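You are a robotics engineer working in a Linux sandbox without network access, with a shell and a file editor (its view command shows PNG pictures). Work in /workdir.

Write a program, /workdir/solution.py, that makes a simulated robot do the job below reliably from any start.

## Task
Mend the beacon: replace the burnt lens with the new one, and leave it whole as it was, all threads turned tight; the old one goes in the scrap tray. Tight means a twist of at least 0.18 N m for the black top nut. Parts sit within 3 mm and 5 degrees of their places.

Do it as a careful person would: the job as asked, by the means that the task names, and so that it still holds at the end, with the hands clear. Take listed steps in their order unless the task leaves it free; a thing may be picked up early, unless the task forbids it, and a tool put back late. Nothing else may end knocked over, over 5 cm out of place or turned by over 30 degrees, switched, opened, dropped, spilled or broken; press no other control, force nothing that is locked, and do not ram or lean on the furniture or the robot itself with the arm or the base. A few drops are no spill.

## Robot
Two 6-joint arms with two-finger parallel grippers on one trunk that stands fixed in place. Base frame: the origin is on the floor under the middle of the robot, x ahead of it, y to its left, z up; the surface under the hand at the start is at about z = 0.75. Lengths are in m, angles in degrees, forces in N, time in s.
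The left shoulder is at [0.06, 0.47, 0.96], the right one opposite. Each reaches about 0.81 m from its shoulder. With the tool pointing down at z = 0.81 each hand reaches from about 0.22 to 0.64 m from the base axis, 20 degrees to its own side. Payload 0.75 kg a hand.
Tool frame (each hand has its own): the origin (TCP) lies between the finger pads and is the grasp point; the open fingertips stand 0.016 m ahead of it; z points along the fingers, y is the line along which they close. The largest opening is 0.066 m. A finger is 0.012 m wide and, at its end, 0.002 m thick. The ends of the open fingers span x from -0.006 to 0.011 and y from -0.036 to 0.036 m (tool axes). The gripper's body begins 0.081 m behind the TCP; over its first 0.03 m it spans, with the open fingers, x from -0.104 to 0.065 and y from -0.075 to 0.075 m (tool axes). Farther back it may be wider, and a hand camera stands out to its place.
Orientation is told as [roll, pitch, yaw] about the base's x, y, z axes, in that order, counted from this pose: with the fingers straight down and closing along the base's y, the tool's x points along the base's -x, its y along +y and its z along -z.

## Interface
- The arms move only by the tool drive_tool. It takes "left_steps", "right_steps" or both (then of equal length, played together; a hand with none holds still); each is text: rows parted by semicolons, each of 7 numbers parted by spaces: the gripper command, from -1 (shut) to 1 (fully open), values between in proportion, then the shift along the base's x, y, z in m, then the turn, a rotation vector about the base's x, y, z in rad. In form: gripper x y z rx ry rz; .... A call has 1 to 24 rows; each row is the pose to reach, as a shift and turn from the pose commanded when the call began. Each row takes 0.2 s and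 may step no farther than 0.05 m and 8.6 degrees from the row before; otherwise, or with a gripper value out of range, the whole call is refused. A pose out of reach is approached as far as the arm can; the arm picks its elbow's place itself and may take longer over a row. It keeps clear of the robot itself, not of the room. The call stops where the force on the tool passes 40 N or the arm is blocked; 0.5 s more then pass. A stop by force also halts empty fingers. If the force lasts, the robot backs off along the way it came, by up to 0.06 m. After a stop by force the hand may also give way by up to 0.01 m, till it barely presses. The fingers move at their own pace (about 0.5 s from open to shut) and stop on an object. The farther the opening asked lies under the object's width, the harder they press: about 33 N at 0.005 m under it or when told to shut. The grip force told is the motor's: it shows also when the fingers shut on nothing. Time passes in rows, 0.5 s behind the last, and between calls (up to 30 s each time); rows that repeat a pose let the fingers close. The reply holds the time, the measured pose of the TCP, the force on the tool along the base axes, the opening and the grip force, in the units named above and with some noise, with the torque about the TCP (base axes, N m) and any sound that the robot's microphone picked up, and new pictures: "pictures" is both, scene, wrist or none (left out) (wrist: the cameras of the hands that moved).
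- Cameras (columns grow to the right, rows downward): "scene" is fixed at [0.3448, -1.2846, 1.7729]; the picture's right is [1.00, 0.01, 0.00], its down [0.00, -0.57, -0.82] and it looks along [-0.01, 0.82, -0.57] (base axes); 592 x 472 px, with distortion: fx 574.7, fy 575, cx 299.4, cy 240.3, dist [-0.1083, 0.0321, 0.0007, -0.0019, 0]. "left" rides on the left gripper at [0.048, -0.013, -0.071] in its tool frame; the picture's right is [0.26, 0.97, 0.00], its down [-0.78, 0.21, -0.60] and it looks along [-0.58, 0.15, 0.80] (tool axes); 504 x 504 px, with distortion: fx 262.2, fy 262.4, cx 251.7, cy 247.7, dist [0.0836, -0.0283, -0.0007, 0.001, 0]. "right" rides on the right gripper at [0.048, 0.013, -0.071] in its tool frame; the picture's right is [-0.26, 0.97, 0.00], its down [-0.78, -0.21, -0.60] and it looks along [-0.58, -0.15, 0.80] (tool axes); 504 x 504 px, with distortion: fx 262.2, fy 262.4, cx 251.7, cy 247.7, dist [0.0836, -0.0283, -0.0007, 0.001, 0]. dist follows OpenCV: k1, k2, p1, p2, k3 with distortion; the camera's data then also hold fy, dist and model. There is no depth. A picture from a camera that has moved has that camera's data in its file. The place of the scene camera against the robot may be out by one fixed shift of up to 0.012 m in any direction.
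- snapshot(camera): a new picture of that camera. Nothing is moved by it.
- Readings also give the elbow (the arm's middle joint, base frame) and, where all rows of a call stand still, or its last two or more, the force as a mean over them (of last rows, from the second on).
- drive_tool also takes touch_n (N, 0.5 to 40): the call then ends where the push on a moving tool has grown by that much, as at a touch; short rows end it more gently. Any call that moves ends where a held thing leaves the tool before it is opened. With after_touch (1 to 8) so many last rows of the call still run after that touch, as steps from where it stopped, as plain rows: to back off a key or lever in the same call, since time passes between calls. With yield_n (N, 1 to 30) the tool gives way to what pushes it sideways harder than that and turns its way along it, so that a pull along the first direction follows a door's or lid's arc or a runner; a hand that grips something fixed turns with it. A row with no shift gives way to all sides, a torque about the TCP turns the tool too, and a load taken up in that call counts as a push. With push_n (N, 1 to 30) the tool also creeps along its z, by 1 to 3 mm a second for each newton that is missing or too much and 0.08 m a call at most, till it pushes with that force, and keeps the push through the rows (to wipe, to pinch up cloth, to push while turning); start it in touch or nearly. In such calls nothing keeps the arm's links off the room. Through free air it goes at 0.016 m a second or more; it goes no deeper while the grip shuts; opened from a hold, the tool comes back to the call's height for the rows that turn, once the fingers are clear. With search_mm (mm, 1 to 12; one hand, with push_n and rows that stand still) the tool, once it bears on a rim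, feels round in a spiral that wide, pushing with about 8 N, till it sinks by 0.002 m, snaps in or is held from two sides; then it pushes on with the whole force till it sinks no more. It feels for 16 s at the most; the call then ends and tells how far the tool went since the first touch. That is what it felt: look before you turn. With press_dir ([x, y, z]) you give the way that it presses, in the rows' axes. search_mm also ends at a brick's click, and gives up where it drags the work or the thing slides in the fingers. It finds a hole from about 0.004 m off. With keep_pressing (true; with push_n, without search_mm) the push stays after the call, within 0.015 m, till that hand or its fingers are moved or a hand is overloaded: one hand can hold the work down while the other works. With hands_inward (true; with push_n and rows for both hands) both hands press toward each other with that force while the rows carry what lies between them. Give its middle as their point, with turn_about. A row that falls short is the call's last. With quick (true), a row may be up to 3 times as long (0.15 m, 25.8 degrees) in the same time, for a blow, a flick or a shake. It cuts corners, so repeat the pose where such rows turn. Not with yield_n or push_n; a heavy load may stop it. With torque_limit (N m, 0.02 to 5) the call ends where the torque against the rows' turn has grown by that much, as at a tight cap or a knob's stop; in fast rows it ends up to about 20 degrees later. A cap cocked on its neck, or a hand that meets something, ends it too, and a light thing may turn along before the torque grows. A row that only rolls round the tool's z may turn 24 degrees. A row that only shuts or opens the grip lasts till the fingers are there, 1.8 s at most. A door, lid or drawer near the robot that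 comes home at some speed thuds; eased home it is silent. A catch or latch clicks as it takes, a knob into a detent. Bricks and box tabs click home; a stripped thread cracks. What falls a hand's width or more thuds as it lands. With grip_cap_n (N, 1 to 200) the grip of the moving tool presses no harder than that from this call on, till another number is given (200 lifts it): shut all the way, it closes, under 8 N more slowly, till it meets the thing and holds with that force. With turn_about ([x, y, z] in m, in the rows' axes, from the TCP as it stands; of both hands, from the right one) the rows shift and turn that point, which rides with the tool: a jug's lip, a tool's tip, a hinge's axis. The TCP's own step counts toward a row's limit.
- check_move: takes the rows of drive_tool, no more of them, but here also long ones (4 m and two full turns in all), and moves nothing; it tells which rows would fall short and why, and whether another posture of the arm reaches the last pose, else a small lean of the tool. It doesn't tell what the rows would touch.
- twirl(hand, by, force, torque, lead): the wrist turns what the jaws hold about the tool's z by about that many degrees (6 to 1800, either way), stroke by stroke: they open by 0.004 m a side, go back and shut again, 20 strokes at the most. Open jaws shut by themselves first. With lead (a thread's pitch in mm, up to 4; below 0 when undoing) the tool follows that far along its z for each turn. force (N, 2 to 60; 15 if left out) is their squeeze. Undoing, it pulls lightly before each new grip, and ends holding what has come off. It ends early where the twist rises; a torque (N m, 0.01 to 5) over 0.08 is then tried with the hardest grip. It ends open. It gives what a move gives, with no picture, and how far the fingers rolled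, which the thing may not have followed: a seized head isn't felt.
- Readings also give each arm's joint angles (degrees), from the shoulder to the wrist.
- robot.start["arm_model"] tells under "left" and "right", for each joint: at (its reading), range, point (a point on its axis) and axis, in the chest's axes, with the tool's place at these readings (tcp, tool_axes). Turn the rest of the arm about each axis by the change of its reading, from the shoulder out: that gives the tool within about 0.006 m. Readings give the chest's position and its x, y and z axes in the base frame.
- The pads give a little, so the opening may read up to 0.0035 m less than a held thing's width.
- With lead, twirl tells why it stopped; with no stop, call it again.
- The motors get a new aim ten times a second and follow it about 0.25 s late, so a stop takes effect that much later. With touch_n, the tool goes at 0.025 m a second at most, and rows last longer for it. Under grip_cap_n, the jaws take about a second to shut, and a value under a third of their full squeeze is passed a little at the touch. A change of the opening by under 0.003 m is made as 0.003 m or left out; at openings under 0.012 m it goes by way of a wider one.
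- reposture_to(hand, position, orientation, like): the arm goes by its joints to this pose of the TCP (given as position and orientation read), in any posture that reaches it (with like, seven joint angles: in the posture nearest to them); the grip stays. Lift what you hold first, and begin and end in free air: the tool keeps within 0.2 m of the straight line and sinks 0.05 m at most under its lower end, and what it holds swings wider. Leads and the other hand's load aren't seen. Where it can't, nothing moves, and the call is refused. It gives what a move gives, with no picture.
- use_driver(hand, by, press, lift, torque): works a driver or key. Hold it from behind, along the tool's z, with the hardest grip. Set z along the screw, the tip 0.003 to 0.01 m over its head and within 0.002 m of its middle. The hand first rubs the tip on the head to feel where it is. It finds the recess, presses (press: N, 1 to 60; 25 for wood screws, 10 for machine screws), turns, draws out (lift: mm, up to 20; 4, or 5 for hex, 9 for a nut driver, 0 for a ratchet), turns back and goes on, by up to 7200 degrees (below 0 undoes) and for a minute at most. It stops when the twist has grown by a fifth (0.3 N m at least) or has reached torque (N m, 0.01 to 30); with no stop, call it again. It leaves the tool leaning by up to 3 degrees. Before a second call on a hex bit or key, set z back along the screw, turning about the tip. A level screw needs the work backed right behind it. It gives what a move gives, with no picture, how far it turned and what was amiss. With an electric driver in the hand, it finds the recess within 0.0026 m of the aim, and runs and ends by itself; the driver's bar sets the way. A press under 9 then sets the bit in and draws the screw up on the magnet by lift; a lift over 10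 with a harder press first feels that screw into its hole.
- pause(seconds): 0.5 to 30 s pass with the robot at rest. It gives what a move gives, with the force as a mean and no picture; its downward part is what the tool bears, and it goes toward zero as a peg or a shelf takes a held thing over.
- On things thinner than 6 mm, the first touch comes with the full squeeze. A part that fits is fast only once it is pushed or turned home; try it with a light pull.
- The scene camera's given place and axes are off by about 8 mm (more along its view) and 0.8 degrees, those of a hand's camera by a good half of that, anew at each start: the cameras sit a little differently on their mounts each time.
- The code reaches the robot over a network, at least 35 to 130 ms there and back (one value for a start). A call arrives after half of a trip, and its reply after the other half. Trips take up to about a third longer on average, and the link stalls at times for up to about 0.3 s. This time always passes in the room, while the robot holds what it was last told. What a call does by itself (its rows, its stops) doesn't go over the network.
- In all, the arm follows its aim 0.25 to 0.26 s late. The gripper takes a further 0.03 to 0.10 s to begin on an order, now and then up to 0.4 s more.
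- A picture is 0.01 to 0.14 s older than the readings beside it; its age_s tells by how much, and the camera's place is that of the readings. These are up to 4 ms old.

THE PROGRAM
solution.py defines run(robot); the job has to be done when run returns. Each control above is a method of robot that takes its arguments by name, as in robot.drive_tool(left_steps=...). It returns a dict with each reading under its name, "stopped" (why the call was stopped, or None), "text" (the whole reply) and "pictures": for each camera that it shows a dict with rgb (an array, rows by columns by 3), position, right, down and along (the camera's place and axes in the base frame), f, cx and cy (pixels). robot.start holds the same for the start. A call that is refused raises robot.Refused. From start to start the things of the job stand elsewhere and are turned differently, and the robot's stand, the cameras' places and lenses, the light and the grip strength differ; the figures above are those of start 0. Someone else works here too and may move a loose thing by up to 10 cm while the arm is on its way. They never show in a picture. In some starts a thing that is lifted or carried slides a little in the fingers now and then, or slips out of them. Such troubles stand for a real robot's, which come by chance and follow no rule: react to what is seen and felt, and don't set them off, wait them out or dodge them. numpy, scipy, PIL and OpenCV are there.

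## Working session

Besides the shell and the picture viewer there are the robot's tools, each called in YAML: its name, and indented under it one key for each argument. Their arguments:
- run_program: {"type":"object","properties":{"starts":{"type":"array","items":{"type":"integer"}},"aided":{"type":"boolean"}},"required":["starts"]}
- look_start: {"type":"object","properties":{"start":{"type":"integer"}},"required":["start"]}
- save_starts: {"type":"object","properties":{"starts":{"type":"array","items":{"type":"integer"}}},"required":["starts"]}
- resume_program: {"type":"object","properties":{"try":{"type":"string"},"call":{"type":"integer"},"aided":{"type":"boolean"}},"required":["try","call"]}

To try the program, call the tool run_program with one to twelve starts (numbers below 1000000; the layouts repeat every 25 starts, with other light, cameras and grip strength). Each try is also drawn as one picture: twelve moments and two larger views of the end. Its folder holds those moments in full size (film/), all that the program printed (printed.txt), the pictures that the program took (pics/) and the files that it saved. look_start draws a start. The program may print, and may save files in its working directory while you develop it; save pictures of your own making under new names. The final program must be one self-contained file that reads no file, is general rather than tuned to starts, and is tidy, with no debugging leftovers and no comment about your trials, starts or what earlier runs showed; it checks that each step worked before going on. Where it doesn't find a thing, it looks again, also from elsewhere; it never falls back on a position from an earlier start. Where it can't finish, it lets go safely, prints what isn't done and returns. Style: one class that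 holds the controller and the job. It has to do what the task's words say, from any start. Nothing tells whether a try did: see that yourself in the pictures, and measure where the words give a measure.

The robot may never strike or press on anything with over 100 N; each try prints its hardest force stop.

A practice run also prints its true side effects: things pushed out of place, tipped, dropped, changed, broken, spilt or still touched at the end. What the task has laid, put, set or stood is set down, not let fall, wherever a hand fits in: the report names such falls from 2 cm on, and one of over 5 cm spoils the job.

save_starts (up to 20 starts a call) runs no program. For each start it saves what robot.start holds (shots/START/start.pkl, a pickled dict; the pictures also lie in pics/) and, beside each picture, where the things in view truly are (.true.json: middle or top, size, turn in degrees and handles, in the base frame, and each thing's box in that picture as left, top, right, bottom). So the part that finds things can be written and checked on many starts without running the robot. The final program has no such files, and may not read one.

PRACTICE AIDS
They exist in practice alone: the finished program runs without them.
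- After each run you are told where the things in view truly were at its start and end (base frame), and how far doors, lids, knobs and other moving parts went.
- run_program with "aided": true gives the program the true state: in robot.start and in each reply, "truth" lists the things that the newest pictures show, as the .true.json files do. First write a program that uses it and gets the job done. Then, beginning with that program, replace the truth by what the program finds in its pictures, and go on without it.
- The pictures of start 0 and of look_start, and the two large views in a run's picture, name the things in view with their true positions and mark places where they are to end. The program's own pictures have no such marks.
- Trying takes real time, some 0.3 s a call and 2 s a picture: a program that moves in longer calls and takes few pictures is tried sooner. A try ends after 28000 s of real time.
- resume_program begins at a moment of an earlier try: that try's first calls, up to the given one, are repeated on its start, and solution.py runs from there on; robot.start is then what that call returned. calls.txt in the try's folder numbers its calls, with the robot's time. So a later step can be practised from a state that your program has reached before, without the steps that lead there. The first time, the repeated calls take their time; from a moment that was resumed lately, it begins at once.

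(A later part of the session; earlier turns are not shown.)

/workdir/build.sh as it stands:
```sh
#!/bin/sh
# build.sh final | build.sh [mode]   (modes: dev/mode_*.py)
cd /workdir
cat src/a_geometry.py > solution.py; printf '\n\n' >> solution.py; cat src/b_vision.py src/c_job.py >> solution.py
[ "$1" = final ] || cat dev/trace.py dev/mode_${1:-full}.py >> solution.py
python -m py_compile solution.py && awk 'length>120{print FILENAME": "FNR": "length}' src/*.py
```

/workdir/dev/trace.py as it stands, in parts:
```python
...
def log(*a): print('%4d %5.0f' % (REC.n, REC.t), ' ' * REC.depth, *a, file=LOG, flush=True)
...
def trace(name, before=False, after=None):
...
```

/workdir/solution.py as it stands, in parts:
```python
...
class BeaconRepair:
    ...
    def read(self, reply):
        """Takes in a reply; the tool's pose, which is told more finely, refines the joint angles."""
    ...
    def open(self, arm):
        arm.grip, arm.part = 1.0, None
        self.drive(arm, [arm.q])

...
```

run_program:
  starts: [200,201,202,203,204,205,206,207,208,209,210,211]

```text
start 200: the program ran to its end; ended at 1087 s after 648 calls; force stops 0; side effects: none; picture: runs/027_start200/film.png
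truly, at the start (base frame, m): beacon base middle [0.427, -0.008, 0.833], turned -82.0 degrees; green lens middle [0.427, -0.008, 0.802], turned -82.0 degrees; new lens middle [0.496, 0.155, 0.766], turned -100.0 degrees; red lens middle [0.427, -0.008, 0.866], turned -82.0 degrees; white sounder middle [0.427, -0.008, 0.894], turned -82.0 degrees; black top nut middle [0.427, -0.008, 0.917], turned -82.0 degrees; burnt lens middle [0.427, -0.008, 0.834], turned -82.0 degrees; col scrap top [0.437, -0.159, 0.754], turned -86.0 degrees; scrap tray middle [0.437, -0.159, 0.764], turned -86.0 degrees; case screw middle [0.622, 0.223, 0.768], turned 10.0 degrees; hard drive middle [0.642, -0.135, 0.76], turned -89.0 degrees; steel parts dish middle [0.64, 0.235, 0.771], turned -90.0 degrees; case screw middle [0.66, 0.217, 0.768], turned 125.0 degrees; patch lead middle [0.653, 0.059, 0.753]; hard drive middle [0.643, -0.266, 0.76], turned -91.0 degrees
truly, at the end (base frame, m): beacon base middle [0.428, -0.008, 0.833], turned -83.0 degrees; green lens middle [0.428, -0.008, 0.802], turned -83.0 degrees; new lens middle [0.428, -0.009, 0.834], turned -79.0 degrees; red lens middle [0.429, -0.008, 0.866], turned -88.0 degrees; white sounder middle [0.428, -0.007, 0.894], turned -88.0 degrees; black top nut middle [0.428, -0.008, 0.917], turned -180.0 degrees; burnt lens middle [0.441, -0.155, 0.77], turned -58.0 degrees; col scrap top [0.437, -0.159, 0.754], turned -86.0 degrees; scrap tray middle [0.437, -0.159, 0.764], turned -86.0 degrees
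truly, parts that move: cable tester power switch slides from 0 (shut) to 12 (open) mm: 0 at the start, 0 to 0 on the way, 0 at the end; cable test button slides from 0 (shut) to 2 (open) mm: -0 at the start, -0 to -0 on the way, -0 at the end; label print button slides from 0 (shut) to 2 (open) mm: -0 at the start, -0 to -0 on the way, -0 at the end
Trouble: the new lens isn't where it was.
The beacon is mended.

start 201: the program ran to its end; ended at 933 s after 594 calls; force stops 0; side effects: none; picture: runs/027_start201/film.png
truly, at the start (base frame, m): beacon base middle [0.357, 0.035, 0.863], turned -69.0 degrees; green lens middle [0.357, 0.035, 0.832], turned -69.0 degrees; new lens middle [0.357, 0.044, 0.766], turned -68.0 degrees; red lens middle [0.357, 0.035, 0.896], turned -69.0 degrees; white sounder middle [0.357, 0.035, 0.924], turned -69.0 degrees; black top nut middle [0.357, 0.035, 0.947], turned -69.0 degrees; burnt lens middle [0.357, 0.035, 0.864], turned -69.0 degrees; col scrap top [0.354, -0.247, 0.754], turned -80.0 degrees; scrap tray middle [0.354, -0.247, 0.764], turned -80.0 degrees; case screw middle [0.572, 0.123, 0.768], turned 10.0 degrees; steel parts dish middle [0.59, 0.135, 0.771], turned -90.0 degrees; case screw middle [0.6, 0.155, 0.768], turned -70.0 degrees; case screw middle [0.61, 0.117, 0.768], turned 125.0 degrees; hard drive middle [0.592, -0.235, 0.76], turned -89.0 degrees; patch lead middle [0.602, -0.041, 0.753]; right patch plug middle [0.668, -0.14, 0.757], turned -90.0 degrees
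truly, at the end (base frame, m): beacon base middle [0.35, 0.027, 0.833], turned -70.0 degrees; green lens middle [0.35, 0.027, 0.802], turned -70.0 degrees; new lens middle [0.351, 0.026, 0.834], turned -22.0 degrees; red lens middle [0.35, 0.028, 0.866], turned -20.0 degrees; white sounder middle [0.35, 0.028, 0.894], turned -22.0 degrees; black top nut middle [0.35, 0.027, 0.917], turned 121.0 degrees; burnt lens middle [0.36, -0.241, 0.77], turned -65.0 degrees; col scrap top [0.354, -0.247, 0.754], turned -80.0 degrees; scrap tray middle [0.354, -0.247, 0.764], turned -80.0 degrees
truly, parts that move: cable test button slides from 0 (shut) to 2 (open) mm: -0 at the start, -0 to -0 on the way, -0 at the end
Trouble: the new lens isn't where it was.
The beacon is mended.

start 202: the program ran to its end; ended at 693 s after 446 calls; force stops 0; side effects: none; picture: runs/027_start202/film.png
truly, at the start (base frame, m): beacon base middle [0.29, 0.099, 0.833], turned -65.0 degrees; green lens middle [0.29, 0.099, 0.802], turned -65.0 degrees; new lens middle [0.271, 0.286, 0.766], turned -74.0 degrees; red lens middle [0.29, 0.099, 0.866], turned -65.0 degrees; white sounder middle [0.29, 0.099, 0.894], turned -65.0 degrees; black top nut middle [0.29, 0.099, 0.917], turned -65.0 degrees; burnt lens middle [0.29, 0.099, 0.834], turned -65.0 degrees; col scrap top [0.257, -0.097, 0.754], turned -90.0 degrees; scrap tray middle [0.257, -0.097, 0.764], turned -90.0 degrees; case screw middle [0.472, 0.323, 0.768], turned 10.0 degrees; steel parts dish middle [0.49, 0.335, 0.771], turned -90.0 degrees; case screw middle [0.5, 0.355, 0.768], turned -70.0 degrees; case screw middle [0.51, 0.317, 0.768], turned 125.0 degrees; hard drive middle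 [0.492, -0.035, 0.76], turned -88.0 degrees; hard drive middle [0.493, -0.166, 0.76], turned -91.0 degrees; paper ball middle [0.588, 0.412, 0.768]
truly, at the end (base frame, m): beacon base middle [0.287, 0.102, 0.833], turned -68.0 degrees; green lens middle [0.287, 0.101, 0.802], turned -68.0 degrees; new lens middle [0.288, 0.102, 0.834], turned -96.0 degrees; red lens middle [0.288, 0.101, 0.866], turned -68.0 degrees; white sounder middle [0.287, 0.102, 0.894], turned -64.0 degrees; black top nut middle [0.287, 0.102, 0.917], turned 156.0 degrees; burnt lens middle [0.259, -0.098, 0.77], turned -87.0 degrees; col scrap top [0.257, -0.097, 0.754], turned -90.0 degrees; scrap tray middle [0.257, -0.097, 0.764], turned -90.0 degrees; cross screwdriver middle [0.435, -0.455, 0.765], turned -86.0 degrees; steel parts dish middle [0.49, 0.335, 0.771], turned -90.0 degrees; hard drive middle [0.492, -0.295, 0.76], turned -89.0 degrees; case screw middle [0.5, 0.355, 0.768], turned -70.0 degrees; case screw middle [0.51, 0.317, 0.768], turned 125.0 degrees
truly, parts that move: cable tester power switch slides from 0 (shut) to 12 (open) mm: 0 at the start, 0 to 0 on the way, 0 at the end; dock clone button slides from 0 (shut) to 2 (open) mm: -0 at the start, -0 to -0 on the way, -0 at the end
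Trouble: row 1 steps farther than a row can; nothing moved.
The beacon is mended.

start 203: the program ran to its end; ended at 653 s after 424 calls; force stops 0; side effects: none; picture: runs/027_start203/film.png
truly, at the start (base frame, m): beacon base middle [0.36, 0.066, 0.833], turned -85.0 degrees; green lens middle [0.36, 0.066, 0.802], turned -85.0 degrees; new lens middle [0.343, 0.194, 0.766], turned -68.0 degrees; red lens middle [0.36, 0.066, 0.866], turned -85.0 degrees; white sounder middle [0.36, 0.066, 0.894], turned -85.0 degrees; black top nut middle [0.36, 0.066, 0.917], turned -85.0 degrees; burnt lens middle [0.36, 0.066, 0.834], turned -85.0 degrees; col scrap top [0.405, -0.218, 0.754], turned -129.0 degrees; scrap tray middle [0.405, -0.218, 0.764], turned -129.0 degrees; hard drive middle [0.592, -0.135, 0.76], turned -88.0 degrees; case screw middle [0.572, 0.223, 0.768], turned 10.0 degrees; steel parts dish middle [0.59, 0.235, 0.771], turned -90.0 degrees; case screw middle [0.6, 0.255, 0.768], turned -70.0 degrees; hard drive middle [0.593, -0.266, 0.76], turned -91.0 degrees; case screw middle [0.61, 0.217, 0.768], turned 125.0 degrees; patch lead middle [0.602, 0.059, 0.753]
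truly, at the end (base frame, m): beacon base middle [0.358, 0.071, 0.833], turned -84.0 degrees; green lens middle [0.358, 0.071, 0.802], turned -84.0 degrees; new lens middle [0.357, 0.071, 0.834], turned -92.0 degrees; red lens middle [0.358, 0.071, 0.866], turned -84.0 degrees; white sounder middle [0.358, 0.072, 0.894], turned -63.0 degrees; black top nut middle [0.358, 0.071, 0.917], turned 119.0 degrees; burnt lens middle [0.406, -0.218, 0.77], turned -150.0 degrees; col scrap top [0.405, -0.218, 0.754], turned -129.0 degrees; scrap tray middle [0.405, -0.218, 0.764], turned -129.0 degrees
truly, parts that move: dock clone button slides from 0 (shut) to 2 (open) mm: -0 at the start, -0 to -0 on the way, -0 at the end; dock test button slides from 0 (shut) to 2 (open) mm: -0 at the start, -0 to -0 on the way, -0 at the end; label print button slides from 0 (shut) to 2 (open) mm: -0 at the start, -0 to -0 on the way, -0 at the end
The beacon is mended.

start 204: the program ran to its end; ended at 676 s after 450 calls; force stops 0; side effects: none; picture: runs/027_start204/film.png
truly, at the start (base frame, m): beacon base middle [0.407, 0.04, 0.833], turned -114.0 degrees; green lens middle [0.407, 0.04, 0.802], turned -114.0 degrees; new lens middle [0.451, 0.211, 0.766], turned -111.0 degrees; red lens middle [0.407, 0.04, 0.866], turned -114.0 degrees; white sounder middle [0.407, 0.04, 0.894], turned -114.0 degrees; black top nut middle [0.407, 0.04, 0.917], turned -114.0 degrees; burnt lens middle [0.407, 0.04, 0.834], turned -114.0 degrees; col scrap top [0.357, -0.153, 0.754], turned -108.0 degrees; scrap tray middle [0.357, -0.153, 0.764], turned -108.0 degrees; hard drive middle [0.592, -0.085, 0.76], turned -88.0 degrees; hard drive middle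 [0.593, -0.216, 0.76], turned -91.0 degrees; patch lead middle [0.602, 0.109, 0.753]; right patch plug middle [0.668, 0.01, 0.757], turned -90.0 degrees
truly, at the end (base frame, m): beacon base middle [0.408, 0.043, 0.833], turned -120.0 degrees; green lens middle [0.408, 0.043, 0.802], turned -120.0 degrees; new lens middle [0.408, 0.043, 0.834], turned -164.0 degrees; red lens middle [0.408, 0.044, 0.866], turned -120.0 degrees; white sounder middle [0.408, 0.044, 0.894], turned -126.0 degrees; black top nut middle [0.408, 0.043, 0.917], turned 104.0 degrees; burnt lens middle [0.357, -0.156, 0.77], turned -158.0 degrees; col scrap top [0.357, -0.153, 0.754], turned -108.0 degrees; scrap tray middle [0.357, -0.153, 0.764], turned -108.0 degrees
truly, parts that move: cable tester power switch slides from 0 (shut) to 12 (open) mm: 0 at the start, 0 to 0 on the way, 0 at the end; dock clone button slides from 0 (shut) to 2 (open) mm: -0 at the start, -0 to -0 on the way, -0 at the end; label print button slides from 0 (shut) to 2 (open) mm: -0 at the start, -0 to -0 on the way, -0 at the end
The beacon is mended.

start 205: the program ran to its end; ended at 1027 s after 616 calls; force stops 0; side effects: none; picture: runs/027_start205/film.png
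truly, at the start (base frame, m): beacon base middle [0.406, 0.008, 0.833], turned -75.0 degrees; green lens middle [0.406, 0.008, 0.802], turned -75.0 degrees; new lens middle [0.447, 0.194, 0.766], turned -91.0 degrees; red lens middle [0.406, 0.008, 0.866], turned -75.0 degrees; white sounder middle [0.406, 0.008, 0.894], turned -75.0 degrees; black top nut middle [0.406, 0.008, 0.917], turned -75.0 degrees; burnt lens middle [0.406, 0.008, 0.834], turned -75.0 degrees; col scrap top [0.475, -0.215, 0.754], turned -103.0 degrees; scrap tray middle [0.475, -0.215, 0.764], turned -103.0 degrees; hard drive middle [0.642, -0.135, 0.76], turned -88.0 degrees; hard drive middle [0.643, -0.266, 0.76], turned -91.0 degrees; hard drive middle [0.642, -0.395, 0.76], turned -89.0 degrees; steel parts dish middle [0.64, 0.235, 0.771], turned -90.0 degrees
truly, at the end (base frame, m): beacon base middle [0.406, 0.007, 0.833], turned -73.0 degrees; green lens middle [0.406, 0.007, 0.802], turned -72.0 degrees; new lens middle [0.406, 0.007, 0.834], turned -113.0 degrees; red lens middle [0.406, 0.007, 0.866], turned -72.0 degrees; white sounder middle [0.406, 0.007, 0.894], turned -73.0 degrees; black top nut middle [0.406, 0.007, 0.917], turned 157.0 degrees; burnt lens middle [0.479, -0.215, 0.77], turned -51.0 degrees; col scrap top [0.475, -0.215, 0.754], turned -103.0 degrees; scrap tray middle [0.475, -0.215, 0.764], turned -103.0 degrees
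truly, parts that move: label print button slides from 0 (shut) to 2 (open) mm: -0 at the start, -0 to -0 on the way, -0 at the end; dock clone button slides from 0 (shut) to 2 (open) mm: -0 at the start, -0 to -0 on the way, -0 at the end; cable test button slides from 0 (shut) to 2 (open) mm: -0 at the start, -0 to -0 on the way, -0 at the end; cable tester power switch slides from 0 (shut) to 12 (open) mm: 0 at the start, 0 to 0 on the way, 0 at the end
The beacon is mended.

start 206: the program ran to its end; ended at 757 s after 484 calls; force stops 0; side effects: none; picture: runs/027_start206/film.png
truly, at the start (base frame, m): beacon base middle [0.266, -0.065, 0.833], turned -73.0 degrees; green lens middle [0.266, -0.065, 0.802], turned -73.0 degrees; new lens middle [0.24, 0.113, 0.766], turned -84.0 degrees; red lens middle [0.266, -0.065, 0.866], turned -73.0 degrees; white sounder middle [0.266, -0.065, 0.894], turned -73.0 degrees; black top nut middle [0.266, -0.065, 0.917], turned -73.0 degrees; burnt lens middle [0.266, -0.065, 0.834], turned -73.0 degrees; col scrap top [0.311, -0.254, 0.754], turned -101.0 degrees; case screw middle [0.472, 0.173, 0.768], turned 10.0 degrees; steel parts dish middle [0.49, 0.185, 0.771], turned -90.0 degrees; case screw middle [0.51, 0.167, 0.768], turned 125.0 degrees; patch lead middle [0.502, 0.009, 0.753]; case screw middle [0.5, 0.205, 0.768], turned -70.0 degrees; left patch plug middle [0.568, 0.01, 0.757], turned -90.0 degrees; scrap tray middle [0.311, -0.254, 0.764], turned -101.0 degrees; hard drive middle [0.493, -0.316, 0.76], turned -91.0 degrees
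truly, at the end (base frame, m): beacon base middle [0.267, -0.066, 0.833], turned -75.0 degrees; green lens middle [0.267, -0.066, 0.802], turned -75.0 degrees; new lens middle [0.267, -0.065, 0.834], turned -131.0 degrees; red lens middle [0.267, -0.066, 0.866], turned -118.0 degrees; white sounder middle [0.267, -0.066, 0.894], turned -74.0 degrees; black top nut middle [0.267, -0.066, 0.917], turned 125.0 degrees; burnt lens middle [0.311, -0.256, 0.77], turned -93.0 degrees; col scrap top [0.311, -0.254, 0.754], turned -101.0 degrees; scrap tray middle [0.311, -0.254, 0.764], turned -101.0 degrees; hard drive middle [0.493, -0.316, 0.76], turned -91.0 degrees; hard drive middle [0.492, -0.445, 0.76], turned -89.0 degrees; flat screwdriver middle [0.52, 0.53, 1.295], turned -90.0 degrees; steel parts dish middle [0.49, 0.185, 0.771], turned -90.0 degrees; hard drive middle [0.492, -0.185, 0.76], turned -88.0 degrees
truly, parts that move: dock clone button slides from 0 (shut) to 2 (open) mm: -0 at the start, -0 to -0 on the way, -0 at the end; cable test button slides from 0 (shut) to 2 (open) mm: -0 at the start, -0 to -0 on the way, -0 at the end; cable tester power switch slides from 0 (shut) to 12 (open) mm: 0 at the start, 0 to 0 on the way, 0 at the end; label print button slides from 0 (shut) to 2 (open) mm: -0 at the start, -0 to -0 on the way, -0 at the end
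Trouble: the new lens can't be put on as it is held.
Trouble: the red lens slipped out of the fingers.
The beacon is mended.

start 207: the program ran to its end; ended at 1098 s after 686 calls; force stops 0; side effects: none; picture: runs/027_start207/film.png
truly, at the start (base frame, m): beacon base middle [0.501, -0.085, 0.833], turned -114.0 degrees; green lens middle [0.501, -0.085, 0.802], turned -114.0 degrees; new lens middle [0.508, 0.026, 0.766], turned -66.0 degrees; red lens middle [0.501, -0.085, 0.866], turned -114.0 degrees; white sounder middle [0.501, -0.085, 0.894], turned -114.0 degrees; black top nut middle [0.501, -0.085, 0.917], turned -114.0 degrees; burnt lens middle [0.501, -0.085, 0.834], turned -114.0 degrees; col scrap top [0.415, -0.324, 0.754], turned -101.0 degrees; scrap tray middle [0.415, -0.324, 0.764], turned -101.0 degrees; case screw middle [0.622, 0.123, 0.768], turned 10.0 degrees; hard drive middle [0.642, -0.235, 0.76], turned -89.0 degrees; steel parts dish middle [0.64, 0.135, 0.771], turned -90.0 degrees; case screw middle [0.66, 0.117, 0.768], turned 125.0 degrees; patch lead middle [0.652, -0.041, 0.753]; case screw middle [0.65, 0.155, 0.768], turned -70.0 degrees; hard drive middle [0.643, -0.366, 0.76], turned -91.0 degrees
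truly, at the end (base frame, m): beacon base middle [0.501, -0.085, 0.833], turned -115.0 degrees; green lens middle [0.501, -0.085, 0.802], turned -115.0 degrees; new lens middle [0.502, -0.085, 0.834], turned -121.0 degrees; red lens middle [0.501, -0.085, 0.866], turned 171.0 degrees; white sounder middle [0.501, -0.085, 0.894], turned 166.0 degrees; black top nut middle [0.501, -0.085, 0.917], turned 130.0 degrees; burnt lens middle [0.415, -0.323, 0.77], turned -161.0 degrees; col scrap top [0.415, -0.324, 0.754], turned -101.0 degrees; scrap tray middle [0.415, -0.324, 0.764], turned -101.0 degrees
truly, parts that move: cable tester power switch slides from 0 (shut) to 12 (open) mm: 0 at the start, 0 to 0 on the way, 0 at the end; label print button slides from 0 (shut) to 2 (open) mm: -0 at the start, -0 to -0 on the way, -0 at the end; cable test button slides from 0 (shut) to 2 (open) mm: -0 at the start, -0 to -0 on the way, -0 at the end; dock clone button slides from 0 (shut) to 2 (open) mm: -0 at the start, -0 to -0 on the way, -0 at the end
Trouble: the new lens isn't where it was.
The beacon is mended.

start 208: the program ran to its end; ended at 698 s after 462 calls; force stops 0; side effects: none; picture: runs/027_start208/film.png
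truly, at the start (base frame, m): beacon base middle [0.319, -0.093, 0.833], turned -107.0 degrees; green lens middle [0.319, -0.093, 0.802], turned -107.0 degrees; new lens middle [0.401, -0.003, 0.766], turned -123.0 degrees; red lens middle [0.319, -0.093, 0.866], turned -107.0 degrees; white sounder middle [0.319, -0.093, 0.894], turned -107.0 degrees; black top nut middle [0.319, -0.093, 0.917], turned -107.0 degrees; burnt lens middle [0.319, -0.093, 0.834], turned -107.0 degrees; col scrap top [0.353, -0.313, 0.754], turned -125.0 degrees; scrap tray middle [0.353, -0.313, 0.764], turned -125.0 degrees; case screw middle [0.522, 0.123, 0.768], turned 10.0 degrees; hard drive middle [0.542, -0.235, 0.76], turned -89.0 degrees; steel parts dish middle [0.54, 0.135, 0.771], turned -90.0 degrees; patch lead middle [0.552, -0.041, 0.753]; hard drive middle [0.543, -0.366, 0.76], turned -91.0 degrees; left patch plug middle [0.618, -0.04, 0.757], turned -90.0 degrees
truly, at the end (base frame, m): beacon base middle [0.321, -0.098, 0.833], turned -113.0 degrees; green lens middle [0.321, -0.098, 0.802], turned -113.0 degrees; new lens middle [0.321, -0.097, 0.834], turned -128.0 degrees; red lens middle [0.321, -0.098, 0.866], turned -114.0 degrees; white sounder middle [0.321, -0.098, 0.894], turned -134.0 degrees; black top nut middle [0.321, -0.098, 0.917], turned 150.0 degrees; burnt lens middle [0.351, -0.316, 0.77], turned -130.0 degrees; col scrap top [0.353, -0.313, 0.754], turned -125.0 degrees; scrap tray middle [0.353, -0.313, 0.764], turned -125.0 degrees
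truly, parts that move: cable tester power switch slides from 0 (shut) to 12 (open) mm: 0 at the start, 0 to 0 on the way, 0 at the end; dock clone button slides from 0 (shut) to 2 (open) mm: -0 at the start, -0 to -0 on the way, -0 at the end; label print button slides from 0 (shut) to 2 (open) mm: -0 at the start, -0 to -0 on the way, -0 at the end
Trouble: the sounder isn't where it was.
The beacon is mended.

start 209: the program ran to its end; ended at 694 s after 452 calls; force stops 0; side effects: none; picture: runs/027_start209/film.png
truly, at the start (base frame, m): beacon base middle [0.289, 0.106, 0.833], turned -80.0 degrees; green lens middle [0.289, 0.106, 0.802], turned -80.0 degrees; new lens middle [0.33, 0.205, 0.766], turned -85.0 degrees; red lens middle [0.289, 0.106, 0.866], turned -80.0 degrees; white sounder middle [0.289, 0.106, 0.894], turned -80.0 degrees; black top nut middle [0.289, 0.106, 0.917], turned -80.0 degrees; burnt lens middle [0.289, 0.106, 0.834], turned -80.0 degrees; col scrap top [0.355, -0.117, 0.754], turned -83.0 degrees; scrap tray middle [0.355, -0.117, 0.764], turned -83.0 degrees; hard drive middle [0.542, -0.035, 0.76], turned -88.0 degrees; hard drive middle [0.543, -0.166, 0.76], turned -91.0 degrees; case screw middle [0.522, 0.323, 0.768], turned 10.0 degrees; patch lead middle [0.552, 0.159, 0.753]; right patch plug middle [0.618, 0.06, 0.757], turned -90.0 degrees; steel parts dish middle [0.54, 0.335, 0.771], turned -90.0 degrees; left patch plug middle [0.618, 0.16, 0.757], turned -90.0 degrees
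truly, at the end (base frame, m): beacon base middle [0.284, 0.109, 0.833], turned -85.0 degrees; green lens middle [0.285, 0.109, 0.802], turned -85.0 degrees; new lens middle [0.285, 0.109, 0.834], turned 157.0 degrees; red lens middle [0.284, 0.109, 0.866], turned -87.0 degrees; white sounder middle [0.284, 0.108, 0.894], turned -85.0 degrees; black top nut middle [0.284, 0.109, 0.917], turned 150.0 degrees; burnt lens middle [0.36, -0.116, 0.77], turned -59.0 degrees; col scrap top [0.355, -0.117, 0.754], turned -83.0 degrees; scrap tray middle [0.355, -0.117, 0.764], turned -83.0 degrees; cross screwdriver middle [0.485, -0.455, 0.765], turned -86.0 degrees
truly, parts that move: cable tester power switch slides from 0 (shut) to 12 (open) mm: 0 at the start, 0 to 0 on the way, 0 at the end; dock clone button slides from 0 (shut) to 2 (open) mm: -0 at the start, -0 to -0 on the way, -0 at the end; dock test button slides from 0 (shut) to 2 (open) mm: -0 at the start, -0 to -0 on the way, -0 at the end; label print button slides from 0 (shut) to 2 (open) mm: -0 at the start, -0 to -0 on the way, -0 at the end
Trouble: row 1 steps farther than a row can; nothing moved.
The beacon is mended.

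start 210: the program ran to its end; ended at 1104 s after 616 calls; force stops 0; side effects: none; picture: runs/027_start210/film.png
truly, at the start (base frame, m): beacon base middle [0.348, 0.157, 0.863], turned -137.0 degrees; green lens middle [0.348, 0.157, 0.832], turned -137.0 degrees; new lens middle [0.351, 0.169, 0.766], turned -104.0 degrees; red lens middle [0.348, 0.157, 0.896], turned -137.0 degrees; white sounder middle [0.348, 0.156, 0.924], turned -137.0 degrees; black top nut middle [0.348, 0.156, 0.947], turned -137.0 degrees; burnt lens middle [0.348, 0.157, 0.864], turned -137.0 degrees; col scrap top [0.357, -0.109, 0.754], turned 78.0 degrees; scrap tray middle [0.357, -0.109, 0.764], turned 78.0 degrees; case screw middle [0.522, 0.223, 0.768], turned 10.0 degrees; case screw middle [0.55, 0.255, 0.768], turned -70.0 degrees; steel parts dish middle [0.54, 0.235, 0.771], turned -90.0 degrees; case screw middle [0.56, 0.217, 0.768], turned 125.0 degrees; patch lead middle [0.552, 0.059, 0.753]; paper ball middle [0.638, 0.312, 0.768]; hard drive middle [0.542, -0.135, 0.76], turned -88.0 degrees
truly, at the end (base frame, m): beacon base middle [0.351, 0.157, 0.833], turned -152.0 degrees; green lens middle [0.352, 0.157, 0.802], turned -152.0 degrees; new lens middle [0.351, 0.157, 0.834], turned -160.0 degrees; red lens middle [0.351, 0.157, 0.866], turned -61.0 degrees; white sounder middle [0.351, 0.157, 0.894], turned -151.0 degrees; black top nut middle [0.351, 0.157, 0.917], turned 94.0 degrees; burnt lens middle [0.36, -0.11, 0.77], turned 172.0 degrees; col scrap top [0.357, -0.109, 0.754], turned 78.0 degrees; scrap tray middle [0.357, -0.109, 0.764], turned 78.0 degrees; case screw middle [0.522, 0.223, 0.768], turned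 10.0 degrees
truly, parts that move: cable tester power switch slides from 0 (shut) to 12 (open) mm: 0 at the start, 0 to 0 on the way, 0 at the end; label print button slides from 0 (shut) to 2 (open) mm: -0 at the start, -0 to -0 on the way, -0 at the end; cable test button slides from 0 (shut) to 2 (open) mm: -0 at the start, -0 to -0 on the way, -0 at the end
Trouble: the beacon met something.
Trouble: the beacon met something.
Trouble: the beacon met something.
The beacon is mended.

start 211: the program ran to its end; ended at 678 s after 456 calls; force stops 0; side effects: none; picture: runs/027_start211/film.png
truly, at the start (base frame, m): beacon base middle [0.285, 0.153, 0.833], turned -151.0 degrees; green lens middle [0.286, 0.154, 0.802], turned -151.0 degrees; new lens middle [0.39, 0.222, 0.766], turned 12.0 degrees; red lens middle [0.285, 0.154, 0.866], turned -151.0 degrees; white sounder middle [0.285, 0.154, 0.894], turned -151.0 degrees; black top nut middle [0.285, 0.153, 0.917], turned -152.0 degrees; burnt lens middle [0.286, 0.154, 0.834], turned -151.0 degrees; col scrap top [0.295, -0.069, 0.754], turned -102.0 degrees; scrap tray middle [0.295, -0.069, 0.764], turned -102.0 degrees; hard drive middle [0.492, -0.085, 0.76], turned -88.0 degrees; case screw middle [0.472, 0.273, 0.768], turned 10.0 degrees; case screw middle [0.5, 0.305, 0.768], turned -70.0 degrees; steel parts dish middle [0.49, 0.285, 0.771], turned -90.0 degrees; case screw middle [0.51, 0.267, 0.768], turned 125.0 degrees; hard drive middle [0.493, -0.216, 0.76], turned -91.0 degrees; patch lead middle [0.502, 0.109, 0.753]
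truly, at the end (base frame, m): beacon base middle [0.288, 0.15, 0.833], turned -155.0 degrees; green lens middle [0.289, 0.151, 0.802], turned -155.0 degrees; new lens middle [0.289, 0.15, 0.834], turned -85.0 degrees; red lens middle [0.289, 0.15, 0.866], turned -157.0 degrees; white sounder middle [0.288, 0.15, 0.894], turned -136.0 degrees; black top nut middle [0.288, 0.15, 0.917], turned 71.0 degrees; burnt lens middle [0.296, -0.073, 0.77], turned -171.0 degrees; col scrap top [0.295, -0.069, 0.754], turned -102.0 degrees; case screw middle [0.472, 0.273, 0.768], turned 10.0 degrees; cross screwdriver middle [0.435, -0.505, 0.765], turned -86.0 degrees; steel parts dish middle [0.49, 0.285, 0.771], turned -90.0 degrees; scrap tray middle [0.295, -0.069, 0.764], turned -102.0 degrees; hard drive middle [0.492, -0.345, 0.76], turned -89.0 degrees; case screw middle [0.5, 0.305, 0.768], turned -70.0 degrees; case screw middle [0.51, 0.267, 0.768], turned 125.0 degrees; hard drive middle [0.493, -0.216, 0.76], turned -91.0 degrees
truly, parts that move: cable tester power switch slides from 0 (shut) to 12 (open) mm: 0 at the start, 0 to 0 on the way, 0 at the end
Trouble: the sounder slipped out of the fingers.
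The beacon is mended.
```

```bash
cd /workdir; ls runs/027_start202; grep -n -i -B4 -A3 "refus" runs/027_start202/calls.txt | cut -c1-330 | head -40;  grep -n -i -B4 -A3 "refus" runs/027_start209/calls.txt | cut -c1-330 | head -40
```

```text
calls.txt
film
film.png
pics
printed.txt
solution.py
```

View /workdir/runs/027_start210/film.png

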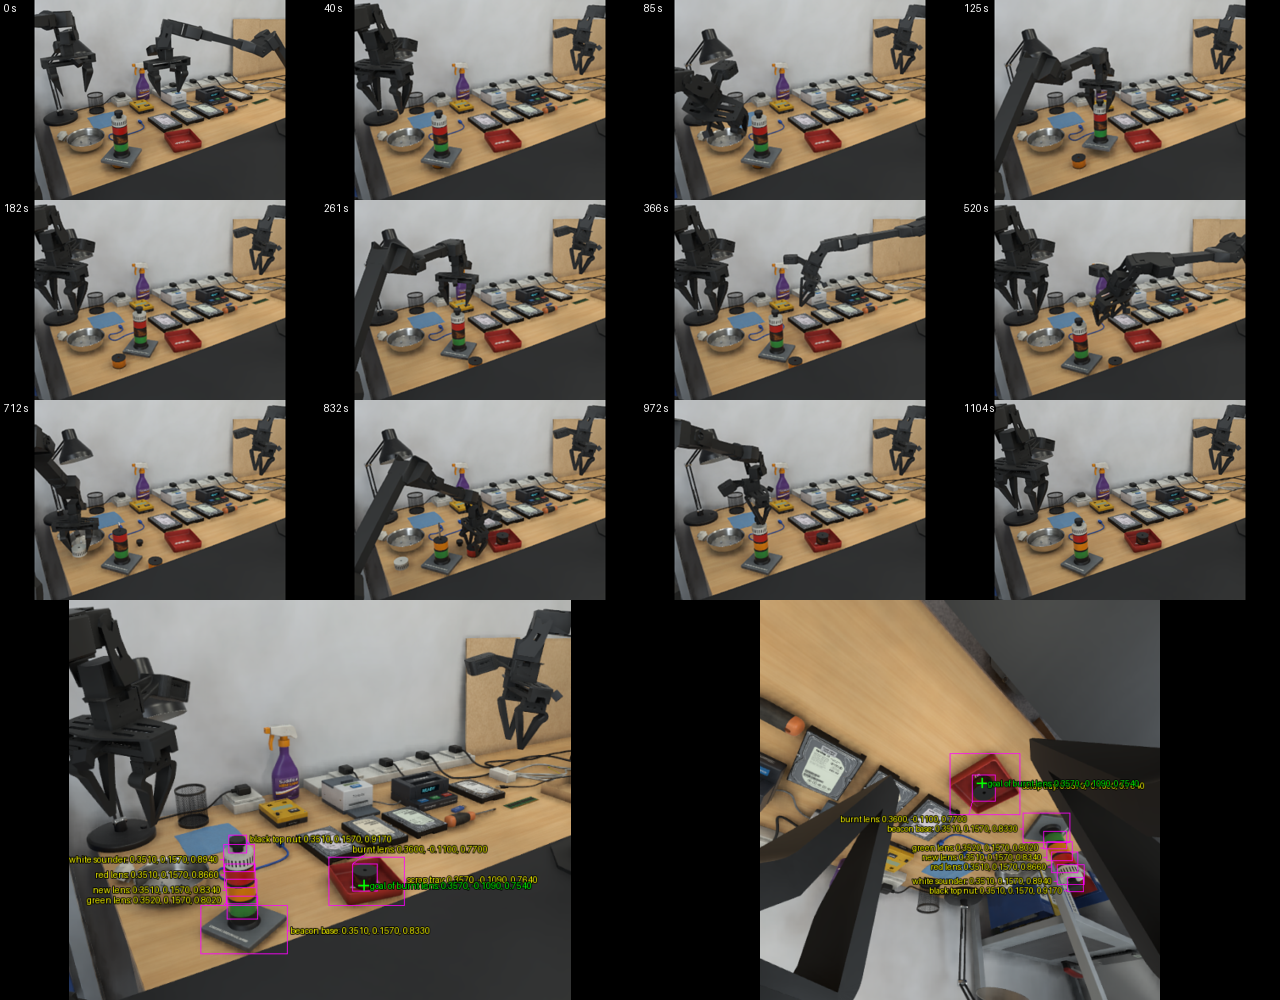

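```bash
cd /workdir && head -5 runs/027_start210/calls.txt | cut -c1-300; grep -n -i -E "stop|block" runs/027_start210/calls.txt | cut -c1-260 | head -40; cat runs/027_start202/printed.txt
```

```text
1 0.1 s snapshot
2 1.1 s reposture_to
3 3.3 s drive_tool
4 3.5 s snapshot
5 4.5 s reposture_to
Trouble: row 1 steps farther than a row can; nothing moved.
The beacon is mended.
```

```bash
cd /workdir && awk '{printf "%s:%s:%s ", $1,$2,substr($4,1,3)}' runs/027_start210/calls.txt | cut -c1-3800; echo; cat dev/trace.py | head -90; cat dev/mode_full.py
```

```text
1:0.1:sna 2:1.1:rep 3:3.3:dri 4:3.5:sna 5:4.5:rep 6:5.9:dri 7:11.9:dri 8:17.4:dri 9:19.8:dri 10:25.3:dri 11:27.1:dri 12:27.2:sna 13:32.9:dri 14:34.0:dri 15:34.1:sna 16:34.4:sna 17:40.1:dri 18:41.1:dri 19:46.3:dri 20:46.4:sna 21:53.3:dri 22:53.5:sna 23:57.2:dri 24:57.3:sna 25:62.6:dri 26:62.7:sna 27:68.9:dri 28:73.8:dri 29:73.9:sna 30:78.7:dri 31:78.9:sna 32:85.0:dri 33:88.1:dri 34:88.2:sna 35:101.5:dri 36:101.6:sna 37:102.7:dri 38:105.3:dri 39:106.8:dri 40:109.4:dri 41:114.9:dri 42:118.3:dri 43:120.0:dri 44:120.8:rep 45:122.3:dri 46:123.1:rep 47:125.1:dri 48:126.0:rep 49:129.8:dri 50:130.7:rep 51:131.5:rep 52:132.5:dri 53:134.6:dri 54:140.6:dri 55:141.9:dri 56:142.0:sna 57:145.1:dri 58:145.2:sna 59:150.0:dri 60:150.1:sna 61:156.1:dri 62:156.2:sna 63:161.6:dri 64:165.8:dri 65:166.0:sna 66:170.4:dri 67:170.5:sna 68:175.8:dri 69:175.9:sna 70:181.9:dri 71:184.6:dri 72:184.7:sna 73:187.4:dri 74:187.6:sna 75:191.6:dri 76:194.5:dri 77:194.7:sna 78:196.7:dri 79:196.8:sna 80:201.3:dri 81:206.2:dri 82:206.4:sna 83:207.4:dri 84:209.8:dri 85:211.6:dri 86:213.1:dri 87:215.1:dri 88:215.2:sna 89:220.4:dri 90:220.6:sna 91:221.6:dri 92:223.6:dri 93:225.4:dri 94:226.2:rep 95:227.0:rep 96:228.0:dri 97:230.1:dri 98:230.2:sna 99:234.3:dri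 100:234.5:sna 101:235.6:dri 102:238.2:dri 103:239.4:dri 104:240.5:dri 105:241.4:dri 106:242.2:dri 107:243.1:dri 108:244.0:dri 109:244.8:dri 110:245.7:dri 111:247.1:dri 112:249.7:dri 113:252.5:dri 114:253.4:rep 115:255.1:dri 116:256.0:rep 117:256.9:rep 118:257.7:dri 119:259.8:dri 120:260.6:rep 121:261.5:rep 122:267.4:dri 123:268.9:dri 124:269.0:sna 125:272.1:dri 126:272.2:sna 127:277.0:dri 128:277.1:sna 129:283.0:dri 130:283.1:sna 131:288.4:dri 132:292.7:dri 133:292.8:sna 134:297.2:dri 135:297.5:sna 136:302.7:dri 137:302.8:sna 138:309.0:dri 139:314.1:dri 140:314.2:sna 141:315.4:dri 142:318.0:dri 143:318.9:dri 144:319.7:dri 145:321.1:dri 146:323.6:dri 147:326.3:dri 148:327.2:rep 149:328.8:dri 150:329.7:rep 151:330.6:rep 152:331.6:dri 153:333.6:dri 154:334.5:rep 155:335.3:rep 156:341.4:dri 157:342.2:dri 158:342.3:sna 159:345.2:dri 160:345.4:sna 161:350.2:dri 162:350.3:sna 163:356.2:dri 164:356.4:sna 165:361.6:dri 166:365.9:dri 167:366.0:sna 168:370.5:dri 169:370.6:sna 170:375.7:dri 171:375.9:sna 172:382.2:dri 173:386.9:dri 174:387.0:sna 175:388.2:dri 176:390.7:dri 177:391.5:dri 178:392.3:dri 179:393.1:dri 180:394.6:dri 181:397.3:dri 182:402.8:dri 183:403.6:rep 184:405.9:dri 185:406.8:rep 186:408.7:dri 187:409.6:rep 188:410.6:dri 189:412.6:dri 190:413.5:rep 191:414.3:rep 192:420.0:dri 193:420.1:sna 194:425.4:dri 195:425.6:sna 196:428.9:dri 197:429.0:sna 198:435.2:dri 199:435.4:sna 200:440.1:dri 201:445.4:dri 202:445.6:sna 203:448.0:dri 204:448.1:sna 205:454.3:dri 206:455.1:dri 207:455.3:sna 208:461.5:dri 209:462.7:dri 210:466.7:dri 211:466.8:sna 212:468.0:dri 213:470.6:dri 214:472.0:dri 215:474.5:dri 216:476.3:dri 217:480.6:dri 218:481.4:rep 219:482.3:rep 220:483.2:dri 221:485.4:dri 222:491.4:dri 223:492.8:dri 224:492.9:sna 225:496.4:dri 226:496.5:sna 227:500.5:dri 228:500.7:sna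 229:506.1:dri 230:506.2:sna 231:511.0:dri 232:516.5:dri 233:516.7:sna 234:519.9:dri 235:520.0:sna 236:526.0:dri 237:526.1:sna 238:532.1:dri 239:535.0:dri 240:535.1:sna 241:536.6:dri 242:538.6:dri 243:538.8:sna 244:539.8:dri 245:540.7:dri 246:541.5:dri 247:542.3:dri 248:543.8:dri 249:547.3:dri 250:548.3:dri 251:551.8:dri 252:551.9:sna 253:552.8:dri 254:554.2:dri 255:557.6:dri 256:558.7:dri 257:562.1:dri 258:562.2:sna 259:563.1:dri 260:563.9:dri 261:564.7:dri 262:565.5:dri 263:566.4:dri 264:568.0:dri 265:571.4:dri 266:572.5:dri 267:575.9:dri 268:576.0:sna 269:577.7:dri 270:581.1:dri 271:582.2:dri 272:585.6:dri 273:585.7:sna 274:586.6:dri 275:587.4:dri 276:588.2:dri 277:589.1:dri 278:590.7:dri 279:594.3:dri 280:595.3:dri 281:598.8:dri 282:598.9:sna 



# ======== development harness
import pickle, os, sys, traceback, time as _time
np.set_printoptions(suppress=True, precision=1, linewidth=220, floatmode='fixed')
LOG = open('dev.txt', 'w')
TN = {'beacon': 'beacon base', 'new': 'new lens', 'red': 'red lens', 'burnt': 'burnt lens', 'sounder': 'white sounder', 'nut': 'black top nut', 'tray': 'scrap tray', 'green': 'green lens'}
class Rec:
    def __init__(s, robot): s.r = robot; s.start = robot.start; s.Refused = robot.Refused; s.n = 0; s.t = 0; s.truth = {}; s.depth = 0; s.calls = []
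    def __getattr__(s, name):
        if name.startswith('__'): raise AttributeError(name)
        def f(**k):
            s.n += 1
            o = getattr(s.r, name)(**k); s.t = o.get('t', s.t); s.calls.append((name, k, {a: b for a, b in o.items() if a != 'pictures'}))
            for t in o.get('truth', []): s.truth[t['name']] = t
            extra = [l for l in o['text'].split('\n') if not l.startswith(('left', 'right', 'chest', 't:', 'taken', 'truth'))]
            if extra: log('   >', {a: b for a, b in k.items() if 'steps' not in a and a not in ('position', 'orientation', 'like')}, ' '.join(extra)[:260])
            return o
        return f
def log(*a): print('%4d %5.0f' % (REC.n, REC.t), ' ' * REC.depth, *a, file=LOG, flush=True)
def mm(x): return np.asarray(x) * ([1e3] * 3 + [57.3] * 3)[:len(x)]
def overlay(view, k=2):
    im = cv2.resize((255 * (view.image.clip(0, 255) / 255.) ** .75).astype(np.uint8), None, fx=k, fy=k, interpolation=cv2.INTER_CUBIC)
    for f in getattr(view, 'fits', []):
        if f is None or not hasattr(f, 'edges'): continue
        for a, g in zip(to_pixels(view, apply(f.T, f.edges[:, :3])), f.good):
            cv2.circle(im, tuple(np.round((a + .5) * k - .5).astype(int)), 1, (0, 255, 255) if g else (255, 0, 255), -1)
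    os.makedirs('ov', exist_ok=True); cv2.imwrite(f'ov/{view.n}.jpg', im[..., ::-1], [1, 80])
_measure, _detect, _make_view, INDET = measure, detect, make_view, []
def make_view(p):
    v = _make_view(p); v.n = REC.n; v.fits = []; return v
def measure(view, name, *a, **k):
    f = _measure(view, name, *a, **k)
    if not INDET:
        view.fits.append(f); overlay(view); log('. pic', view.n, name, 'score %.2f share %.2f like %.2f' % (f.score, f.share, likeness(view, name, a[0], f.T[None])[0]), 'moved', mm(gap(inverse(a[1]) @ f.T, np.eye(4))))
    return f
def detect(view, name, *a, **k):
    INDET.append(1); f = _detect(view, name, *a, **k); INDET.pop()
    if f: view.fits.append(f); overlay(view); log('. pic', view.n, 'detect', name, 'merit %.2f score %.2f' % (f.merit, f.score), mm(middle_of(name, inverse(a[1]) @ f.T)), 'tilt %.0f' % np.degrees(np.arccos((inverse(a[1]) @ f.T)[2, 2].clip(-1, 1))))
    return f
def short(x):
    if isinstance(x, SimpleNamespace): return getattr(x, 'hand', '') or ('pic%d' % x.n if hasattr(x, 'n') else '')
    if isinstance(x, np.ndarray):
        if x.shape == (4, 4): return '%s h%.0f l%.0f' % (mm(x[:3, 3]).round().astype(int), np.degrees(np.arctan2(-x[0, 1], x[1, 1])), np.degrees(np.arccos(abs(x[2, 2]).clip(0, 1))))
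        return str(mm(x)) if x.shape == (3,) else '[]'
    if isinstance(x, (list, tuple)): return '[..]'
    return '%.4f' % x if isinstance(x, float) else str(x)
def armstate(j, a):
    s = 'tcp-B %s w %.1f Fz %.1f M %.2f' % (mm(j.tool(a)[:3, 3] - j.state[18:21]), a.width * 1e3, a.push, a.twist)
    if a.part: s += ' foot-B %s tilt %s' % (mm(j.load(a)[:3, 3] - j.state[18:21]), np.degrees(j.load(a)[:2, 2]))
    return s
def trace(name, before=False, after=None):
    f = getattr(BeaconRepair, name)
    def g(j, *a, **k):
        head = '%s(%s)' % (name, ', '.join([short(x) for x in a] + ['%s=%s' % (p, short(q)) for p, q in k.items()]))
        if before: log(head)
        REC.depth += before; t0 = _time.process_time()
        try: r = f(j, *a, **k)
        except Exception as e:
            if not getattr(e, 'shown', 0): log('!!!', name, repr(e), '' if type(e) is RuntimeError else traceback.format_exc()); e.shown = 1
            raise
        finally: REC.depth -= before
        if after: log(name + ' ends' if before else head, '->', short(r), after(j, a, r))
        return r
    setattr(BeaconRepair, name, g)
def err_beacon(j, a, r):
    t = REC.truth.get('beacon base')
    return 'B %s yaw %.1f' % (mm(j.state[18:21]), np.degrees(j.state[21])) + (' true %s %s tilt %s' % (mm(np.array(t['centre']) - .083 * UP), t['yaw'], t['tilt']) if t else '')
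def places(j, a, r): return ' '.join('%s%s %s true %s' % (n, '?' * (n in j.missing), mm(middle_of(n, p)), mm(REC.truth.get(TN[n], {}).get('centre', [0, 0, 0]))) for n, p in j.places.items())
arm0 = lambda j, a, r: armstate(j, a[0])
for n in 'shift pick thread carry_beacon unscrew tighten check find_beacon recover leave face_beacon'.split(): trace(n, True)
for n in 'survey find set_down'.split(): trace(n, True, places)
trace('learn', False, err_beacon)
for n in 'lower aim shut rise'.split(): trace(n, False, arm0)
trace('reach', False, lambda j, a, r: 'miss %s' % mm(gap(a[1], j.tool(a[0]))))
trace('travel', False, lambda j, a, r: 'miss %s' % mm(gap(a[1], j.tool(a[0]))))
trace('wind', False, lambda j, a, r: 'turns %.2f ' % j.unscrewed + armstate(j, a[0].arm))
trace('plan_strokes', False, lambda j, a, r: '%s swing %.0f lean %.0f' % (r.arm.hand, np.degrees(r.swing), np.degrees(np.arccos(-r.held[2, 2]))))
for n in 'shows is_on_rod'.split(): trace(n, False, lambda j, a, r: '')
_sn = BeaconRepair.study_nut
def _quiet(j, m):
    INDET.append(1)
    try: return _sn(j, m)
    finally: INDET.pop()
BeaconRepair.study_nut = _quiet
trace('feel_for_rod', True, arm0); trace('put_aside', True)
trace('study_nut', True, lambda j, a, r: 'axis %s true %s' % (None if r is None else 100 * r[:3, 2], REC.truth.get(TN['nut'])))
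def run(robot):
    global REC
    REC = Rec(robot); j = BeaconRepair(REC)
def MODE(j): j.run()
```

```bash
cd /workdir && cp solution.py dev/final_027.py && python3 - <<'E'
s=open('dev/trace.py').read()
s=s.replace("""            o = getattr(s.r, name)(**k); s.t""","""            try: o = getattr(s.r, name)(**k)
            except s.Refused as e:
                log('REFUSED', e, str(k)[:600], ' | previous:', str(s.calls[-1][:2])[-500:], s.calls[-1][2]['text'][:900]); raise
            s.t""")
open('dev/trace.py','w').write(s)
E
sed -n 8,22p dev/trace.py; sed -n 90,120p dev/trace.py; ./build.sh; for s in 202 209; do awk '{printf "%s:%s:%s ", $1,$2,substr($4,1,3)}' runs/027_start$s/calls.txt | grep -o -E "[0-9]+:[0-9.]+:dri [0-9]+:[0-9.]+:rep [0-9]+:[0-9.]+:rep [0-9]+:[0-9.]+:..." | tr '\n' '|'; echo; done
```

```text
class Rec:
    def __init__(s, robot): s.r = robot; s.start = robot.start; s.Refused = robot.Refused; s.n = 0; s.t = 0; s.truth = {}; s.depth = 0; s.calls = []
    def __getattr__(s, name):
        if name.startswith('__'): raise AttributeError(name)
        def f(**k):
            s.n += 1
            try: o = getattr(s.r, name)(**k)
            except s.Refused as e:
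                log('REFUSED', e, str(k)[:600], ' | previous:', str(s.calls[-1][:2])[-500:], s.calls[-1][2]['text'][:900]); raise
            s.t = o.get('t', s.t); s.calls.append((name, k, {a: b for a, b in o.items() if a != 'pictures'}))
            for t in o.get('truth', []): s.truth[t['name']] = t
            extra = [l for l in o['text'].split('\n') if not l.startswith(('left', 'right', 'chest', 't:', 'taken', 'truth'))]
            if extra: log('   >', {a: b for a, b in k.items() if 'steps' not in a and a not in ('position', 'orientation', 'like')}, ' '.join(extra)[:260])
            return o
        return f
trace('study_nut', True, lambda j, a, r: 'axis %s true %s' % (None if r is None else 100 * r[:3, 2], REC.truth.get(TN['nut'])))
def run(robot):
    global REC
    REC = Rec(robot); j = BeaconRepair(REC)
    try: MODE(j)
    except Exception: log(traceback.format_exc()); print('CRASH')
    finally:
        pickle.dump(REC.calls, open('calls.pkl', 'wb')); pickle.dump({k: v for k, v in j.__dict__.items() if k != 'robot'}, open('job.pkl', 'wb'))
        log('END mishaps', dict(j.troubles), 'corner', mm(j.corner), j.undone(), 'cpu %.0f' % _time.process_time())
8:12.4:dri 9:13.4:rep 10:14.2:rep 11:14.3:sna|165:279.8:dri 166:280.7:rep 167:281.5:rep 168:282.5:dri|190:313.0:dri 191:313.9:rep 192:314.7:rep 193:315.7:dri|215:347.8:dri 216:348.6:rep 217:349.5:rep 218:350.5:dri|238:381.4:dri 239:382.2:rep 240:383.1:rep 241:384.1:dri|265:422.9:dri 266:423.7:rep 267:424.6:rep 268:425.6:dri|291:461.7:dri 292:462.6:rep 293:463.4:rep 294:464.4:dri|324:505.1:dri 325:506.0:rep 326:506.8:rep 327:507.8:dri|350:538.4:dri 351:539.3:rep 352:540.1:rep 353:541.1:dri|
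7:11.9:dri 8:12.8:rep 9:13.6:rep 10:13.7:sna|151:261.0:dri 152:261.8:rep 153:262.5:rep 154:263.5:dri|173:290.6:dri 174:291.4:rep 175:292.2:rep 176:293.2:dri|199:326.1:dri 200:326.9:rep 201:327.7:rep 202:328.6:dri|226:371.0:dri 227:371.8:rep 228:372.5:rep 229:373.5:dri|261:425.8:dri 262:426.6:rep 263:427.4:rep 264:428.4:dri|287:462.5:dri 288:463.3:rep 289:464.1:rep 290:465.0:dri|321:504.9:dri 322:505.7:rep 323:506.4:rep 324:507.4:dri|352:542.5:dri 353:543.3:rep 354:544.1:rep 355:545.1:dri|
```

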